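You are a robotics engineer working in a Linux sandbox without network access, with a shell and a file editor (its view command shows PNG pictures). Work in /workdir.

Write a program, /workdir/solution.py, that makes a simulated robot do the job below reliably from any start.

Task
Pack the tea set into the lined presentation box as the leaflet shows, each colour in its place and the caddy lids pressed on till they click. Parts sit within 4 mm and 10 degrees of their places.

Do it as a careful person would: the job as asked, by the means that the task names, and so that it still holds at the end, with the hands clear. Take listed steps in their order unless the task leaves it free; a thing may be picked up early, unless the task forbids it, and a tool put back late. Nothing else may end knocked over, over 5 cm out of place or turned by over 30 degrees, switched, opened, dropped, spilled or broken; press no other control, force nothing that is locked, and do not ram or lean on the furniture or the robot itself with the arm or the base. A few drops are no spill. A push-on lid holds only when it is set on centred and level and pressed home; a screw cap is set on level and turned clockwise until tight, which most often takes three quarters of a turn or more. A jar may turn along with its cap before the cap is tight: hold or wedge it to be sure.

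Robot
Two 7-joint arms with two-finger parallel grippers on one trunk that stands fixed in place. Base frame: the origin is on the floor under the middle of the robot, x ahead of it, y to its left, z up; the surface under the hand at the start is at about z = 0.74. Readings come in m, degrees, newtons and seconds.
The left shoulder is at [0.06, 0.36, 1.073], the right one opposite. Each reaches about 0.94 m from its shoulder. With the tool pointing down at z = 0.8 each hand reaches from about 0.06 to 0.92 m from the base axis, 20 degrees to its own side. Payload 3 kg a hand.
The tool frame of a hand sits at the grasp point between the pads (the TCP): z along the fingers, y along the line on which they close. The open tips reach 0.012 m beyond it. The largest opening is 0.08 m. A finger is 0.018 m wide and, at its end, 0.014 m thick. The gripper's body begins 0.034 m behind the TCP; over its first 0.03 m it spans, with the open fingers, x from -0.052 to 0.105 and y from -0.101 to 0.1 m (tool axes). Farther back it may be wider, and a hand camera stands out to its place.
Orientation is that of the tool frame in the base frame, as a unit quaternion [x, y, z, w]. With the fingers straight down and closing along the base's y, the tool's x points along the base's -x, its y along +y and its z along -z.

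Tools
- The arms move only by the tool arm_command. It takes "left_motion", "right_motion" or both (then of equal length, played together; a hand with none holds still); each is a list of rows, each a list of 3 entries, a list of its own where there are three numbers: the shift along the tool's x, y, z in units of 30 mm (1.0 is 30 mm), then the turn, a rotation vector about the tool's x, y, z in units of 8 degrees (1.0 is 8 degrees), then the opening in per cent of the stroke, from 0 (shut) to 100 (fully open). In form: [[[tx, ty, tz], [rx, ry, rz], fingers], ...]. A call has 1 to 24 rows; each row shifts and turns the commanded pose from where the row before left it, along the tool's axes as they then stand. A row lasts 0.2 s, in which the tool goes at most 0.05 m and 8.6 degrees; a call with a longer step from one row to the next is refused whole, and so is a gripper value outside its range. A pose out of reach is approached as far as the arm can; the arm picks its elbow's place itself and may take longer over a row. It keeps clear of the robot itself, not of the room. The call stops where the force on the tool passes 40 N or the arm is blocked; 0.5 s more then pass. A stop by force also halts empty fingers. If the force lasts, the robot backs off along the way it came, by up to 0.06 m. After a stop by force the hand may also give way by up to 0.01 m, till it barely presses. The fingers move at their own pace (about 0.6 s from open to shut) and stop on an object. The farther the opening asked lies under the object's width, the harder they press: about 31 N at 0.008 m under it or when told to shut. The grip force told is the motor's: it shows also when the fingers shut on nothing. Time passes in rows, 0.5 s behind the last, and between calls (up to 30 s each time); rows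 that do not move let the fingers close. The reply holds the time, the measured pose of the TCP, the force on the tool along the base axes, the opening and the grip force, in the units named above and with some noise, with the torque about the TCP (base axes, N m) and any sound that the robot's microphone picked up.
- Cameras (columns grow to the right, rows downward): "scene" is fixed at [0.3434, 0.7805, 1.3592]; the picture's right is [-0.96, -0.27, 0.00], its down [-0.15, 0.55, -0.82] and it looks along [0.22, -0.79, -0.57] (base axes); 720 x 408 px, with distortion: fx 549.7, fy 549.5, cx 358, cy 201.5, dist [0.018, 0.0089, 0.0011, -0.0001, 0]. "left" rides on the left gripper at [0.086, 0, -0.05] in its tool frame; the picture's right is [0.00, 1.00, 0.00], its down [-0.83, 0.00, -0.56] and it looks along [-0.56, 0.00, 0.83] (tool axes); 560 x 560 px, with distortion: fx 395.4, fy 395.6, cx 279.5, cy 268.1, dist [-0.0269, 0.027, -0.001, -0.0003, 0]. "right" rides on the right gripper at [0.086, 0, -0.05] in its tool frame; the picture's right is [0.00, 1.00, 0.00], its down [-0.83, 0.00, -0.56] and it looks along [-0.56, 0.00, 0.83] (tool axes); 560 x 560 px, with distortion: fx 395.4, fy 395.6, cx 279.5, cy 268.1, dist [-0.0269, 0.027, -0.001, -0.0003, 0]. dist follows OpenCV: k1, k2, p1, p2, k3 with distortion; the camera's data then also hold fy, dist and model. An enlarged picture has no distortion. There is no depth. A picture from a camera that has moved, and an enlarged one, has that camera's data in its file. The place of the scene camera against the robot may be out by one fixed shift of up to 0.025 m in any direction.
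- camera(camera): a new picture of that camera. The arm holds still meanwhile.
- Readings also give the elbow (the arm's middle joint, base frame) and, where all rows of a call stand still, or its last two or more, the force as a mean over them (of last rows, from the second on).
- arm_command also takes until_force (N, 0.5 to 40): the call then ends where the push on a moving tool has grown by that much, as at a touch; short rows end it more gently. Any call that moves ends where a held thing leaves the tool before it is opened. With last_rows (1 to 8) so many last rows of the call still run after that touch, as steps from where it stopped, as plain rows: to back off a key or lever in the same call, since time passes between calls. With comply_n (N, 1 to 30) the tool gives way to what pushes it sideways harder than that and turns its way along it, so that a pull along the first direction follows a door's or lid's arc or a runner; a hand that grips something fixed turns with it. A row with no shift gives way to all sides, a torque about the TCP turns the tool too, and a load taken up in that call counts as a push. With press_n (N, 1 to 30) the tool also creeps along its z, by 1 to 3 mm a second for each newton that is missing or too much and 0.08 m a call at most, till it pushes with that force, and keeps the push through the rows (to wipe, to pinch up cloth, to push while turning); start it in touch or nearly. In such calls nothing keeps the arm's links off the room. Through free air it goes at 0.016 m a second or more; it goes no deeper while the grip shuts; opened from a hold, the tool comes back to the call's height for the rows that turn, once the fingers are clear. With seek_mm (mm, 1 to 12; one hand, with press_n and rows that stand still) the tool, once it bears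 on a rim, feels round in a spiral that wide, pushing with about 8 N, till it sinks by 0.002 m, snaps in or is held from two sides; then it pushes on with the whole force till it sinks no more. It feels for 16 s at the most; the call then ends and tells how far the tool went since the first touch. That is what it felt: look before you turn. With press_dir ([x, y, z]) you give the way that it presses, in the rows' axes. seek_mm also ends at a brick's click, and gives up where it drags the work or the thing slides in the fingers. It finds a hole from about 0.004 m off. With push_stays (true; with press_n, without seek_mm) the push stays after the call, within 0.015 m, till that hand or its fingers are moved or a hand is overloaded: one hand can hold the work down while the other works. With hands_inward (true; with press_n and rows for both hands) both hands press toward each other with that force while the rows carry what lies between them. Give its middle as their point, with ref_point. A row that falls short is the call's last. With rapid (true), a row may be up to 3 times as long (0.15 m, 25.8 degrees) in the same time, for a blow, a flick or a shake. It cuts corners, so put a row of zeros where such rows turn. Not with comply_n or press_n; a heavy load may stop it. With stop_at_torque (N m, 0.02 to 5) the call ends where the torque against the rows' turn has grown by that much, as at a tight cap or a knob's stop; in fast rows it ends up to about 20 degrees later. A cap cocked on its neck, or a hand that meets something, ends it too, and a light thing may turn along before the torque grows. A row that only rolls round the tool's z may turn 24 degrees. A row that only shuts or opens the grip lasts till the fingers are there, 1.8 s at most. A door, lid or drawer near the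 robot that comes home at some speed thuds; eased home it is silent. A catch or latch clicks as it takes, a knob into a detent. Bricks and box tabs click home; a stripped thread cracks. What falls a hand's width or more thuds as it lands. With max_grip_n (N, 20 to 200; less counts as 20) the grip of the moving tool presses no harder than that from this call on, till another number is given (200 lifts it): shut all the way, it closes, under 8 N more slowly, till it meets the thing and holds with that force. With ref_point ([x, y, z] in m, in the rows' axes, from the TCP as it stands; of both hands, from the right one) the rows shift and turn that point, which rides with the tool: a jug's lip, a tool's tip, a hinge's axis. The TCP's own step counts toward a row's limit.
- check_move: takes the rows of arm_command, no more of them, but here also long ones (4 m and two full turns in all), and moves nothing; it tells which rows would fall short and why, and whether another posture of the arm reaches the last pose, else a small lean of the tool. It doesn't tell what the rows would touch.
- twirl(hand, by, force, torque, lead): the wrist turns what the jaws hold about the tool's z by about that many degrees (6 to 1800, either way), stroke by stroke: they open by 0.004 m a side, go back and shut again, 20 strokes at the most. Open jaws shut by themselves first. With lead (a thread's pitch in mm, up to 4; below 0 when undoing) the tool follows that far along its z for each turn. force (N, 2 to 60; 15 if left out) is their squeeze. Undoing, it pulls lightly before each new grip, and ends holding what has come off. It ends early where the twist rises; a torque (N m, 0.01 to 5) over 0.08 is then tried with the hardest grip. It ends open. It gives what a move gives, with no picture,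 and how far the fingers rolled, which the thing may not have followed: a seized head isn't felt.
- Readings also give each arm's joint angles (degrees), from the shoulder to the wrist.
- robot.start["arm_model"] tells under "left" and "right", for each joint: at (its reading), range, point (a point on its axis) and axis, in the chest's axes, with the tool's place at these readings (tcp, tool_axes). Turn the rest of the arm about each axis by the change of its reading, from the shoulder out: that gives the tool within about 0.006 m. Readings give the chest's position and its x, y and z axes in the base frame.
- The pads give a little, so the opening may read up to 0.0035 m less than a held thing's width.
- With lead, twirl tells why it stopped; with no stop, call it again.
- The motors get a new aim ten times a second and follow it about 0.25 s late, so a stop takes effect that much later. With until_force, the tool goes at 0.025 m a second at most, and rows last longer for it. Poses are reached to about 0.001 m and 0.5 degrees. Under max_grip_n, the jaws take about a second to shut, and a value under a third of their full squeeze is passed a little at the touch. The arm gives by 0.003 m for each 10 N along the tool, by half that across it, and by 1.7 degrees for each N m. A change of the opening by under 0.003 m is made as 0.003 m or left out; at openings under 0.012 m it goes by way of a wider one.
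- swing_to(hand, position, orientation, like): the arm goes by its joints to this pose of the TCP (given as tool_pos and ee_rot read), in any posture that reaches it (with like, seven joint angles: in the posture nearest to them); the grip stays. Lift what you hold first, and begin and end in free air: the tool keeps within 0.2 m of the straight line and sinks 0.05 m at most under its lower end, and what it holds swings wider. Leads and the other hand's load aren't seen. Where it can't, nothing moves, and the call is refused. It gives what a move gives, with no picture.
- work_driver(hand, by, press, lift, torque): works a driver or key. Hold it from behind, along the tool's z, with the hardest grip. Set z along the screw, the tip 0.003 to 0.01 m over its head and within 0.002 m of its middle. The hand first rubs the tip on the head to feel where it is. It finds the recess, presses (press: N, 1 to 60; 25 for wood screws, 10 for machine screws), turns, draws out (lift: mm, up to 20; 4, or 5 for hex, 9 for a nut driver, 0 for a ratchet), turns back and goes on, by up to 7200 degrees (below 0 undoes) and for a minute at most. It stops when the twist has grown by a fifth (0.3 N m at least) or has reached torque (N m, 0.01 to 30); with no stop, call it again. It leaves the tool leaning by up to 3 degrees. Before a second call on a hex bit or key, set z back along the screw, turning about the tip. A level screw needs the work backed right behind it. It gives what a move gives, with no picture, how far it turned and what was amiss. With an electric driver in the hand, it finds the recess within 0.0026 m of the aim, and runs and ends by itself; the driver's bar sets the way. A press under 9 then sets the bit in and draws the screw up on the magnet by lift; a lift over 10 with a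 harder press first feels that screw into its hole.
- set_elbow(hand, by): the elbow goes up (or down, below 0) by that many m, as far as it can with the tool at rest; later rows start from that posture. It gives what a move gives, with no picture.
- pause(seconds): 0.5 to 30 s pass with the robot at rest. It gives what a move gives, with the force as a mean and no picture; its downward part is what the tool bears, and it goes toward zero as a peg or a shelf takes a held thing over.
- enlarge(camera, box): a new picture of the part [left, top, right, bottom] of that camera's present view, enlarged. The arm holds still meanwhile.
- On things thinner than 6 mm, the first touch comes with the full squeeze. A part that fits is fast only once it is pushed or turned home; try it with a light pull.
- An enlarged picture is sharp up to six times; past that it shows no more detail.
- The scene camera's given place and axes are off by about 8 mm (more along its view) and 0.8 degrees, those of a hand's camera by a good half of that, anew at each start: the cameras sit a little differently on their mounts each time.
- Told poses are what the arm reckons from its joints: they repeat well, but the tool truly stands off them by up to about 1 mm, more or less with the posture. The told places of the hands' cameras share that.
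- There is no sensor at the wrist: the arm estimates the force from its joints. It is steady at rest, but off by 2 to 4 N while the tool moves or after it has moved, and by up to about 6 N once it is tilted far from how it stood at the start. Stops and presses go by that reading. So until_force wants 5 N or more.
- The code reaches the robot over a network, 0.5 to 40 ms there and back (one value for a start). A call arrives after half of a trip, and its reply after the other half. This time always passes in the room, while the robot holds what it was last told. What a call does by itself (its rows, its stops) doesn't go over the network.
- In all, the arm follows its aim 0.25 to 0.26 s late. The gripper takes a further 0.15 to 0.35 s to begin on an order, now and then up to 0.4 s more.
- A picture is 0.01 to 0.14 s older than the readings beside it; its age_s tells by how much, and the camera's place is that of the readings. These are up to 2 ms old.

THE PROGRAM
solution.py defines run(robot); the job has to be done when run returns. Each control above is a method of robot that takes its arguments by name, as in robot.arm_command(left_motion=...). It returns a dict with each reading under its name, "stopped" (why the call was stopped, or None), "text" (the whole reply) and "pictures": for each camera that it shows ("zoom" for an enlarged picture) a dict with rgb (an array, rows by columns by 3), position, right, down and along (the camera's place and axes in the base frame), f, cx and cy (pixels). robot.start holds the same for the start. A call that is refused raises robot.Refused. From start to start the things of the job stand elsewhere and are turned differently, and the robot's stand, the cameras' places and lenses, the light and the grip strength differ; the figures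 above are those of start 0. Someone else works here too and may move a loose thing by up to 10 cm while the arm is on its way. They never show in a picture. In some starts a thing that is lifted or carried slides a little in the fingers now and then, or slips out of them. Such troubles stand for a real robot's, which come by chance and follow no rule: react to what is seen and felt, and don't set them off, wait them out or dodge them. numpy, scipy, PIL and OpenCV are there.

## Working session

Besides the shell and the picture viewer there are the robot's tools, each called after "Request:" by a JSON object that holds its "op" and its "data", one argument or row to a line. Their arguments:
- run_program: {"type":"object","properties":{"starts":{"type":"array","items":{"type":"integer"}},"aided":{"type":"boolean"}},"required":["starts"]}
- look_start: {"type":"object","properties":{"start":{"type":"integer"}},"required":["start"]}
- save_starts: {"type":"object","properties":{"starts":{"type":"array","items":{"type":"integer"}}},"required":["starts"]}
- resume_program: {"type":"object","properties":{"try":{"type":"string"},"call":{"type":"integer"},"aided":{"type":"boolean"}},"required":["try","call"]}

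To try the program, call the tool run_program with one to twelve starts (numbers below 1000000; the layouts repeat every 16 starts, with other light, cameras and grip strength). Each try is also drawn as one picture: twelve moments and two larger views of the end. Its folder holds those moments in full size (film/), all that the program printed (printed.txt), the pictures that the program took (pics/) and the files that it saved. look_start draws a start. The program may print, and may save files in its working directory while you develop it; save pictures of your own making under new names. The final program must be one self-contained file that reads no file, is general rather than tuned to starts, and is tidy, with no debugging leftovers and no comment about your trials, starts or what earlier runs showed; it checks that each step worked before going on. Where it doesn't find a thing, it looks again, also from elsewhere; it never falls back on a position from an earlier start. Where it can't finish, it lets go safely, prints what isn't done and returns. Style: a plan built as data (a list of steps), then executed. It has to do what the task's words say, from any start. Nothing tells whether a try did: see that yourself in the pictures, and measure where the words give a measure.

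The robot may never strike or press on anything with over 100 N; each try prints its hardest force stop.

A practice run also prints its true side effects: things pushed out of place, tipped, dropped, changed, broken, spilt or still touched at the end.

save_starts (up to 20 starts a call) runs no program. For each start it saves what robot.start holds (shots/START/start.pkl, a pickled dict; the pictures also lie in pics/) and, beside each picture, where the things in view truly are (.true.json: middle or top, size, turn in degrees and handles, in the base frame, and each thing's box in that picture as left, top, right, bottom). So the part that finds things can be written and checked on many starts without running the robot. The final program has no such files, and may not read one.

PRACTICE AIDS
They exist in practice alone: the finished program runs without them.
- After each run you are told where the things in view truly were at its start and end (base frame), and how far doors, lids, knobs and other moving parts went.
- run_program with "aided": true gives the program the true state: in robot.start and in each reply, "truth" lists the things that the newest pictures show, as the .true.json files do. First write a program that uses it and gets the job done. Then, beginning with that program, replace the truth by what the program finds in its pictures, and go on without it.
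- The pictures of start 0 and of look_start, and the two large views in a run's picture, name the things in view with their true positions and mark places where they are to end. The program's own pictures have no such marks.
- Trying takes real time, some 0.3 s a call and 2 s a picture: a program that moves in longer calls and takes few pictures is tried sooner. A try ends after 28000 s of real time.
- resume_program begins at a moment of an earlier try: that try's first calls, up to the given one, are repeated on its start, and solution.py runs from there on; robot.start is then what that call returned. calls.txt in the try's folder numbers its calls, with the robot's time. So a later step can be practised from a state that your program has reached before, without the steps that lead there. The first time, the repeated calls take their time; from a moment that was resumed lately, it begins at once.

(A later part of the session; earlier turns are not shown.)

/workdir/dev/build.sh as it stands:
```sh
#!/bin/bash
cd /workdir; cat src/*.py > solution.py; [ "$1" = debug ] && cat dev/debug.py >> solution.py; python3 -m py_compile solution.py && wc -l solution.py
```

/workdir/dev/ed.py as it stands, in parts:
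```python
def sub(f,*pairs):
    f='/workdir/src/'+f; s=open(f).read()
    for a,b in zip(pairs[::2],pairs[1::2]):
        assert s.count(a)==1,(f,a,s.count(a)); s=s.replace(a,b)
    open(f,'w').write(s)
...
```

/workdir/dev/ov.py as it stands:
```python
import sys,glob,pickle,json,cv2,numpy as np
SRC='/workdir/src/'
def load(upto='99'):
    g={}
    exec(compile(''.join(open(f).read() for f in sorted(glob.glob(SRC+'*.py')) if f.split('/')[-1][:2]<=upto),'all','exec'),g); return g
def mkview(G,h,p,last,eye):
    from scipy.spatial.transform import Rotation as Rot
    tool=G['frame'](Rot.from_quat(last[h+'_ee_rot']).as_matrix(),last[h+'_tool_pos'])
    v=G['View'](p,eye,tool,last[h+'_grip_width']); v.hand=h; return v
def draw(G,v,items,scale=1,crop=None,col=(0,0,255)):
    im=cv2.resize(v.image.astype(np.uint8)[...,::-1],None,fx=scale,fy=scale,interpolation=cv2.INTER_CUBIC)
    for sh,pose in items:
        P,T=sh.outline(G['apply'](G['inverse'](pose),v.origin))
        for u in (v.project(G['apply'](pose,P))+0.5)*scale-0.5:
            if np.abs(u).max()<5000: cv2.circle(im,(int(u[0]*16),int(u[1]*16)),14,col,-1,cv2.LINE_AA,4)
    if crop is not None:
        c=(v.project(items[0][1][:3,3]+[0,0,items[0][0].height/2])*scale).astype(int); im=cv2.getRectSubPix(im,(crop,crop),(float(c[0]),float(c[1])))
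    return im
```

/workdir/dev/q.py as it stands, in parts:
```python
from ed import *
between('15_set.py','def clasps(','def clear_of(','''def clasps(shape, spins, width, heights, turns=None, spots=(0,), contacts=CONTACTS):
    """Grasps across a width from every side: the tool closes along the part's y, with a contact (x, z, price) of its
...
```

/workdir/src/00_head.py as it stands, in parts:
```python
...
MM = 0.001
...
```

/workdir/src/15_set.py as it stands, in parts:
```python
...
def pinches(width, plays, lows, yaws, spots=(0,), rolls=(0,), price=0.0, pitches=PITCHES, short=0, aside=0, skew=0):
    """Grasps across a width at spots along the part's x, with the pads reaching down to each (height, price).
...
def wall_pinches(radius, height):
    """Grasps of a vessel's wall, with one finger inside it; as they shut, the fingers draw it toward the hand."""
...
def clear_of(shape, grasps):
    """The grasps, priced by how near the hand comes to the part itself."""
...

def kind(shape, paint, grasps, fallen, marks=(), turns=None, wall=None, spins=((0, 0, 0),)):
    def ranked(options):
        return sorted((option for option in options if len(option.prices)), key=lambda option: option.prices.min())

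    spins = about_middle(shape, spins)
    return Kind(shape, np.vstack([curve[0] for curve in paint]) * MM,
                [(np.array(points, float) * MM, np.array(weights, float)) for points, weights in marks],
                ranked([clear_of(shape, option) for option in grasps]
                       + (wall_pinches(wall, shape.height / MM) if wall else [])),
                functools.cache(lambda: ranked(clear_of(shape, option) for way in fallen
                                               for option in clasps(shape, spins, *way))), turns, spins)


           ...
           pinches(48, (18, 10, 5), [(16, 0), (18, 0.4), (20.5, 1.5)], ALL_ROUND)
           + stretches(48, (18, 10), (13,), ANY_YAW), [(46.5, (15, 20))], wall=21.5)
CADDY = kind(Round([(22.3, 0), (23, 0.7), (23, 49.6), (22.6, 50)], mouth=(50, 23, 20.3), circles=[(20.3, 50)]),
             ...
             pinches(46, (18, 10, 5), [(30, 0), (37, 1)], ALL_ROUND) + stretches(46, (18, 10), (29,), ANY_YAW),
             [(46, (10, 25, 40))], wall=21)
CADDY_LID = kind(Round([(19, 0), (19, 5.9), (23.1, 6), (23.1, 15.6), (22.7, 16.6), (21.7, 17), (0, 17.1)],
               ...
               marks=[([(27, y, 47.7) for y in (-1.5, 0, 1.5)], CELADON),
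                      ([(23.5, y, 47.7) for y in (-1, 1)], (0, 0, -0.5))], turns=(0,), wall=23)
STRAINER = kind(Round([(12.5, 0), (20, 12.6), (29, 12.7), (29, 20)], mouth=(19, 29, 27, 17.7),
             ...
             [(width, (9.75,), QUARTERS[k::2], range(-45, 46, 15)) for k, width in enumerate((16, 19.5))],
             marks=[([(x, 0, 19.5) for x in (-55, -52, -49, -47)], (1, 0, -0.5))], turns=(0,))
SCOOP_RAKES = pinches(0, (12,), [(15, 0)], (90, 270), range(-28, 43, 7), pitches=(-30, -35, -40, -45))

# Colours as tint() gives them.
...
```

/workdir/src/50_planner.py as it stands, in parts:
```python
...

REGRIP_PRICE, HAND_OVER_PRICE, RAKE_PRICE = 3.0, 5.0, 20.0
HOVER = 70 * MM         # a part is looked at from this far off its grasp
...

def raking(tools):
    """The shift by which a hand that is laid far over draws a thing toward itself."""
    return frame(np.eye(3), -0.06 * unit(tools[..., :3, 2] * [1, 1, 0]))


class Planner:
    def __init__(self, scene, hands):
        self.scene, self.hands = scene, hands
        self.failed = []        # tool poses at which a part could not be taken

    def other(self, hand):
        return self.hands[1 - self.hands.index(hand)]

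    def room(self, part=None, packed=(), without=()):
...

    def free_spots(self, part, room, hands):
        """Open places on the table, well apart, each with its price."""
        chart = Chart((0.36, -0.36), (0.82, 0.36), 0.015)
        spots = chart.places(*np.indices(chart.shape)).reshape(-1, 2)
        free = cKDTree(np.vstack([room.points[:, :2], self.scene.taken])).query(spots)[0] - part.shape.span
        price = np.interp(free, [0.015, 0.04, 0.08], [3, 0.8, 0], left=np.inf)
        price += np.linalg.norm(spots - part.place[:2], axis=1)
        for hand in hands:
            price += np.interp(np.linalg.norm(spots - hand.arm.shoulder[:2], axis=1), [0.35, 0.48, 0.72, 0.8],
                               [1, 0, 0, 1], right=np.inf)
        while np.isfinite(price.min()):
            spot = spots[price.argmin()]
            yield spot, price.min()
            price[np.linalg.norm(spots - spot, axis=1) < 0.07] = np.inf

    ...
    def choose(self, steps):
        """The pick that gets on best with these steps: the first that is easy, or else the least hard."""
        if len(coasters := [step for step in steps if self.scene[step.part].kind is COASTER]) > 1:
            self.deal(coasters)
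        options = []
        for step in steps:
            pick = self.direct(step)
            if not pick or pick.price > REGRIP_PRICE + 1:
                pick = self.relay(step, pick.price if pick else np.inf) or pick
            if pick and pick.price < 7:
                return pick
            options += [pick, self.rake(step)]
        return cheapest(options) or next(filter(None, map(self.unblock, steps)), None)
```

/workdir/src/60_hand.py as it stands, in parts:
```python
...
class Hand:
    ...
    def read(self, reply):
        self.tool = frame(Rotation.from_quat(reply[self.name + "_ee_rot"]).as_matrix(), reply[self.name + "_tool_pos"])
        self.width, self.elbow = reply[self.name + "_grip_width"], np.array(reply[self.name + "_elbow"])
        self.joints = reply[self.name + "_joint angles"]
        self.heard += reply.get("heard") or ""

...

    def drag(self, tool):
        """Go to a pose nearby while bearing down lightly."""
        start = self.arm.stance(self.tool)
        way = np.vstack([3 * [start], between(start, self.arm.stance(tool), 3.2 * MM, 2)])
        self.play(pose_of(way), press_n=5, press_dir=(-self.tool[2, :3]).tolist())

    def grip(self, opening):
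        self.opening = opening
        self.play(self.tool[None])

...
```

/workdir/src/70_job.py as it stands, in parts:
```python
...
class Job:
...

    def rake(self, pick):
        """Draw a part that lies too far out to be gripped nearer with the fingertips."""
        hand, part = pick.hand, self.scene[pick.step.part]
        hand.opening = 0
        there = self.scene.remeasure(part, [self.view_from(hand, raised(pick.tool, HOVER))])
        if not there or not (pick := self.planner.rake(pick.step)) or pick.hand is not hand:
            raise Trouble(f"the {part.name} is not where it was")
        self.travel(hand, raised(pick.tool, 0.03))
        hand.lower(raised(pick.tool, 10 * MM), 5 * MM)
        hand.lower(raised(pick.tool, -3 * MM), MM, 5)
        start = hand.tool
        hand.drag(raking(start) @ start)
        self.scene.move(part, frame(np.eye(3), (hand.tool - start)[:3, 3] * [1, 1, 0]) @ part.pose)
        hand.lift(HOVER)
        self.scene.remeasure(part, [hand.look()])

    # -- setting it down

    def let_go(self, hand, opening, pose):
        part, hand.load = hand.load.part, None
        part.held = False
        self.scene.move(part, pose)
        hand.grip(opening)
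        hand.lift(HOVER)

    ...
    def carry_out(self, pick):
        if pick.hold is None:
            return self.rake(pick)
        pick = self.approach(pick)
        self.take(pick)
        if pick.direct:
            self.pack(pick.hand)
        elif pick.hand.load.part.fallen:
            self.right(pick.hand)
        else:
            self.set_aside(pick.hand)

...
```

View /workdir/dev/a.png

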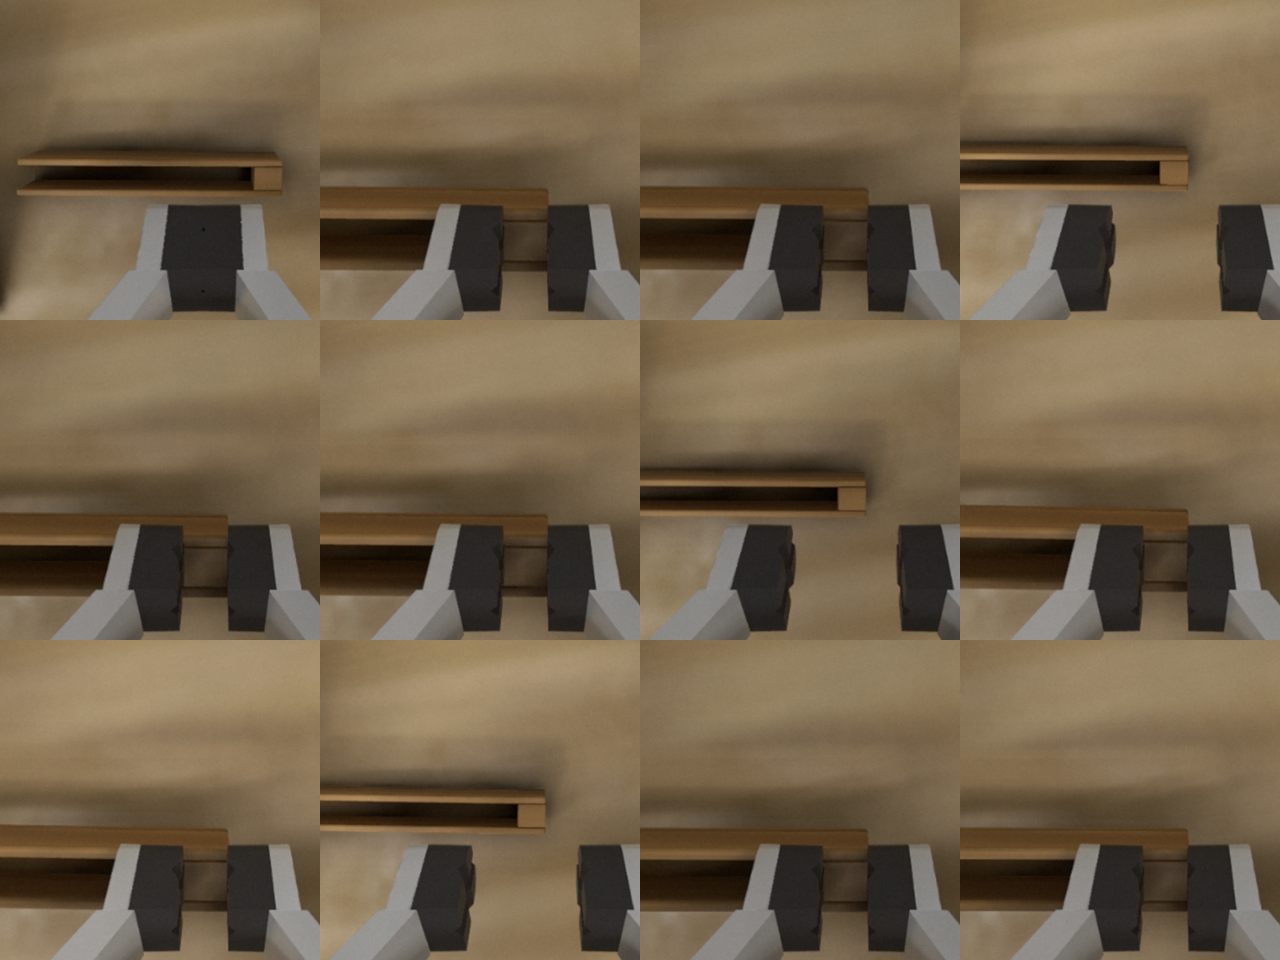

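```bash
cd /workdir/dev; cat ed.py; cp -r ../src ../src_bak_c13; python3 - <<'E'
from ed import *
sub('15_set.py',
'''def kind(shape, paint, grasps, fallen, marks=(), turns=None, wall=None, spins=((0, 0, 0),)):
''','''def kind(shape, paint, grasps, fallen, marks=(), turns=None, inside=(), spins=((0, 0, 0),)):
    """A kind of part; `inside` lists the grasps that put a finger into it."""
''',
'''                ranked([clear_of(shape, option) for option in grasps]
                       + (wall_pinches(wall, shape.height / MM) if wall else [])),
''','''                ranked([*(clear_of(shape, option) for option in grasps), *inside]),
''',
'''[(46.5, (15, 20))], wall=21.5)''','''[(46.5, (15, 20))], inside=wall_pinches(21.5, 27.7))''',
'''[(46, (10, 25, 40))], wall=21)''','''[(46, (10, 25, 40))], inside=wall_pinches(21, 50))''',
'''turns=(0,), wall=23)''','''turns=(0,), inside=wall_pinches(23, 47.7))''',
'''(1, 0, -0.5))], turns=(0,))
SCOOP_RAKES = pinches(0, (12,), [(15, 0)], (90, 270), range(-28, 43, 7), pitches=(-30, -35, -40, -45))
''','''(1, 0, -0.5))], turns=(0,),
             inside=pinches(12, (14,), [(15.7, 0)], (90, 270), (-51,), price=3, pitches=(-30, -35, -40, -45), short=1.3))
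''')
E
python3 - <<'E'
import re
p='/workdir/src/50_planner.py'; s=open(p).read()
s=s.replace('REGRIP_PRICE, HAND_OVER_PRICE, RAKE_PRICE = 3.0, 5.0, 20.0','REGRIP_PRICE, HAND_OVER_PRICE = 3.0, 5.0')
a=s.index('def raking('); b=s.index('class Planner'); s=s[:a]+s[b:]
a=s.index('    def rake('); b=s.index('    def free_spots'); s=s[:a]+s[b:]
s=s.replace('options += [pick, self.rake(step)]','options.append(pick)')
open(p,'w').write(s)
p='/workdir/src/60_hand.py'; s=open(p).read()
a=s.index('    def drag('); b=s.index('    def grip('); s=s[:a]+s[b:]
open(p,'w').write(s)
p='/workdir/src/70_job.py'; s=open(p).read()
a=s.index('    def rake('); b=s.index('    # -- setting it down'); s=s[:a]+s[b:]
s=s.replace('''        if pick.hold is None:
            return self.rake(pick)
''','')
open(p,'w').write(s)
E
grep -n -i "rake\|raking\|drag" ../src/*; cat p3.py; ./build.sh debug
```

```text
def sub(f,*pairs):
    f='/workdir/src/'+f; s=open(f).read()
    for a,b in zip(pairs[::2],pairs[1::2]):
        assert s.count(a)==1,(f,a,s.count(a)); s=s.replace(a,b)
    open(f,'w').write(s)
def between(f,a,b,new):
    f='/workdir/src/'+f; s=open(f).read(); i=s.index(a); j=s.index(b,i) if b else len(s); open(f,'w').write(s[:i]+new+s[j:])
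"""offline whole-job planner + router on surveyed runs: p3.py verbosity run..."""
from ov import *
import time, t10
G=load('60'); globals().update(G)
class FH(Hand):
    def __init__(s,n):
        s.name=n; sg=1 if n=='left' else -1; s.arm=Arm((0.06,0.36*sg,1.073)); s.home=pose_of(np.array([.38,.47*sg,1.08,0,0,0])); s.tool=s.home; s.load=None
def mk(r):
    S0,V=t10.survey(r); S=Scene(); S.clutter=S0.clutter; S.taken=S0.taken; S.table=S0.table
    for a,b in zip([S.box,S.leaflet,S.rack,*S.parts.values()],[S0.box,S0.leaflet,S0.rack,*S0.parts.values()]):
        if not b.lost: S.move(a,b.pose)
    return S
def simulate(S,verbose):
    H=[FH('left'),FH('right')]; P=Planner(S,H); out=[]; n=0
    def go(h,tool,boxes,loaded,part=None,tag=''):
        room=P.room(part); t=time.time()
        try: r=room.route(h.arm,h.tool,tool,boxes,loaded)
        except Trouble: h.tool=tool; return ' NOROUTE'+tag
        st=np.vstack([between(a,b,.01,4) for a,b in zip(r,r[1:])]); T=pose_of(st); h.tool=tool
        c=gaps(S.clutter,T,[*HAND_BOXES,*boxes],.02).min(); rnd=np.abs(r[2][2]-r[1][2])>1e-6
        return (' [%s c%.0f%s %.1fs]'%(tag,c*1e3,' RND'*int(rnd),time.time()-t)) if c<.006 or rnd or time.time()-t>2 else ''
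    for stage in range(1,7):
        for it in range(16):
            todo=[st for st in PLAN if st.stage==stage and S[st.part].base is None and (st.base=='box' or S[st.base].base is not None)]
            if not todo: break
            t0=time.time(); pk=P.early(stage) or P.choose(todo); dt=time.time()-t0
            if not pk: out.append('  FAIL %s'%[t.part for t in todo]); break
            h=pk.hand; part=S[pk.step.part]; note=''
            for o in H:
                if o is not h and o.tool is not o.home: note+=go(o,o.home,finger_boxes(.06),False,tag='park')
            note+=go(h,raised(pk.tool,.07),finger_boxes(pk.opening),False,tag='to')
            if pk.hold is None: out.append('  RAKE'+note); S.move(part,raking(pk.tool)@part.pose); continue
            h.tool=raised(pk.tool,.03); hold=pk.hold
            put=P.seat(pk.step,h,pk.grasps,hold) if pk.direct else P.rest(pk.step,h,pk.grasps,hold,P.ideal(pk.step))
            if not put: out.append('  NOPUT %s'%part.name); break
            tool=raised(put.pose,put.drop)@inverse(hold); L=apply(hold,part.shape.skin)
            note+=go(h,raised(tool,.045),[*finger_boxes(pk.grasps.width),bounds(L)],True,part,'carry'); n+=1
            c=gaps(S.clutter,pk.tool[None],[*HAND_BOXES,*finger_boxes(pk.opening)],.03)[0]
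            if verbose>1 or pk.price>7.5 or note or c<.004: out.append('  %-11s %s %s %.1f(put %.1f) pick %s w%.0f c%.0f%s%s %.1fs'%(part.name,h.name[0],'seat ' if pk.direct else 'RELAY',pk.price,put.price,h.arm.stance(pk.tool)[3:].round().astype(int),pk.grasps.width*1e3,c*1e3,' rough'*pk.grasps.rough,note,dt))
            h.tool=raised(tool,.07); S.move(part,put.pose)
            if pk.direct: part.base=S[pk.step.base]
    return out,n
if __name__=='__main__':
    for r in sys.argv[2:]:
        S=mk(r); t=time.time(); out,n=simulate(S,int(sys.argv[1])); print(r,'L%d'%(int(r.split('start')[1])%16),'moves',n,'%.0fs'%(time.time()-t)); print('\n'.join(out),flush=True)
2464 solution.py
```

```bash
cd /workdir/dev; export OMP_NUM_THREADS=1 OPENBLAS_NUM_THREADS=1; sed -i "/pk.hold is None: out.append/d" p3.py; (python3 p3.py 1 023_start83 017_start35 023_start68 023_start69 023_start70 023_start71 023_start72 023_start73 > o1.txt 2>&1 &) ; python3 p3.py 1 023_start74 023_start75 023_start76 023_start77 023_start78 019_start48 019_start49 019_start50 019_start63 > o2.txt 2>&1; sleep 20; cat o1.txt o2.txt
```

```text
023_start83 L3 moves 21 14s
  teapot      l RELAY 18.7(put 1.3) pick [-173  -40    5] w63 c28 rough 1.4s
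  scoop       r RELAY 14.9(put 0.8) pick [168 -35   0] w12 c14 rough 0.3s
017_start35 L3 moves 21 14s
  teapot      l RELAY 19.5(put 1.5) pick [-173  -36   10] w63 c17 rough [to c2 0.3s] [carry c1 0.0s] 0.8s
  pot lid     l seat  1.6(put 3.2) pick [62  7  0] w10 c12 [carry c5 0.0s] 0.4s
  scoop       r RELAY 19.7(put 0.8) pick [168 -35   0] w12 c-1 rough [to c-1 0.1s] [carry c-1 0.0s] 0.3s
023_start68 L4 moves 22 20s
  strainer    r RELAY 10.4(put 0.8) pick [180 -27   0] w58 c30 0.3s
  pot lid     l seat  12.8(put 6.6) pick [-189  -33    0] w10 c0 [to c-14 0.1s] [carry c-14 0.0s] 0.7s
  green caddy r seat  6.9(put 2.9) pick [ 30 -14   0] w46 c-0 [to c1 RND 1.4s] [carry c-0 RND 0.8s] 0.6s
  scoop       r seat  10.3(put 6.7) pick [86 21  0] w16 c30 0.6s
023_start69 L5 moves 19 9s
  blue cup    l seat  2.6(put 3.7) pick [-190   -7    0] w48 c10 [to c-8 0.1s] [carry c-8 0.0s] 0.2s
023_start70 L6 moves 19 26s
  scoop       r seat  10.4(put 4.4) pick [161 -14   0] w16 c-1 1.1s
023_start71 L7 moves 20 42s
  scoop       r RELAY 17.3(put 0.9) pick [ 90   0 -16] w16 c30 rough 1.9s
023_start72 L8 moves 20 34s
  scoop       r RELAY 19.4(put 0.7) pick [184 -30   0] w12 c30 rough 1.5s
023_start73 L9 moves 19 11s
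  teapot      l seat  1.3(put 3.6) pick [5 0 0] w63 c11 [to c-3 0.1s] [carry c-3 0.0s] 0.4s
023_start74 L10 moves 19 8s
  teapot      l seat  9.0(put 3.5) pick [-28  14   0] w63 c-2 [to c-5 0.1s] [carry c-6 0.0s] 0.5s
023_start75 L11 moves 21 22s
  scoop       r RELAY 10.9(put 0.6) pick [-84 -27   0] w16 c16 1.3s
023_start76 L12 moves 20 10s
  pink cup    l RELAY 15.2(put 0.3) pick [-148  -27    6] w5 c9 rough [carry c-1 0.1s] 0.4s
023_start77 L13 moves 19 9s
  teapot      l seat  1.4(put 3.5) pick [-141    0    0] w63 c22 [to c6 0.1s] [carry c6 0.0s] 0.4s
023_start78 L14 moves 20 53s
  white cup   l seat  8.7(put 4.9) pick [-30  21   0] w48 c6 2.7s
  scoop       r RELAY 15.7(put 0.8) pick [ 99   0 -16] w16 c30 rough 2.4s
019_start48 L0 moves 22 17s
  strainer    l RELAY 12.6(put 1.0) pick [-180  -27    0] w58 c30 0.4s
  teapot      l seat  2.3(put 3.6) pick [-39   7   0] w63 c10 [to c4 0.1s] [carry c2 0.0s] 0.6s
  scoop       r RELAY 11.5(put 0.6) pick [-92 -33   0] w16 c30 1.0s
019_start49 L1 moves 19 15s
  teapot      l seat  6.4(put 6.2) pick [-185  -14    0] w63 c15 [carry c5 RND 0.2s] 0.7s
019_start50 L2 moves 21 13s
  strainer    r RELAY 11.6(put 0.8) pick [180 -27   0] w58 c30 0.5s
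  teapot      l RELAY 9.6(put 2.2) pick [10 21  0] w63 c11 [to c-2 0.1s] [carry c-2 0.1s] 0.9s
019_start63 L15 moves 19 22s
  scoop       r seat  11.4(put 4.6) pick [186  -7   0] w16 c-2 0.9s
```

```bash
cd /workdir
dev/build.sh debug
```

```text
2464 solution.py
```

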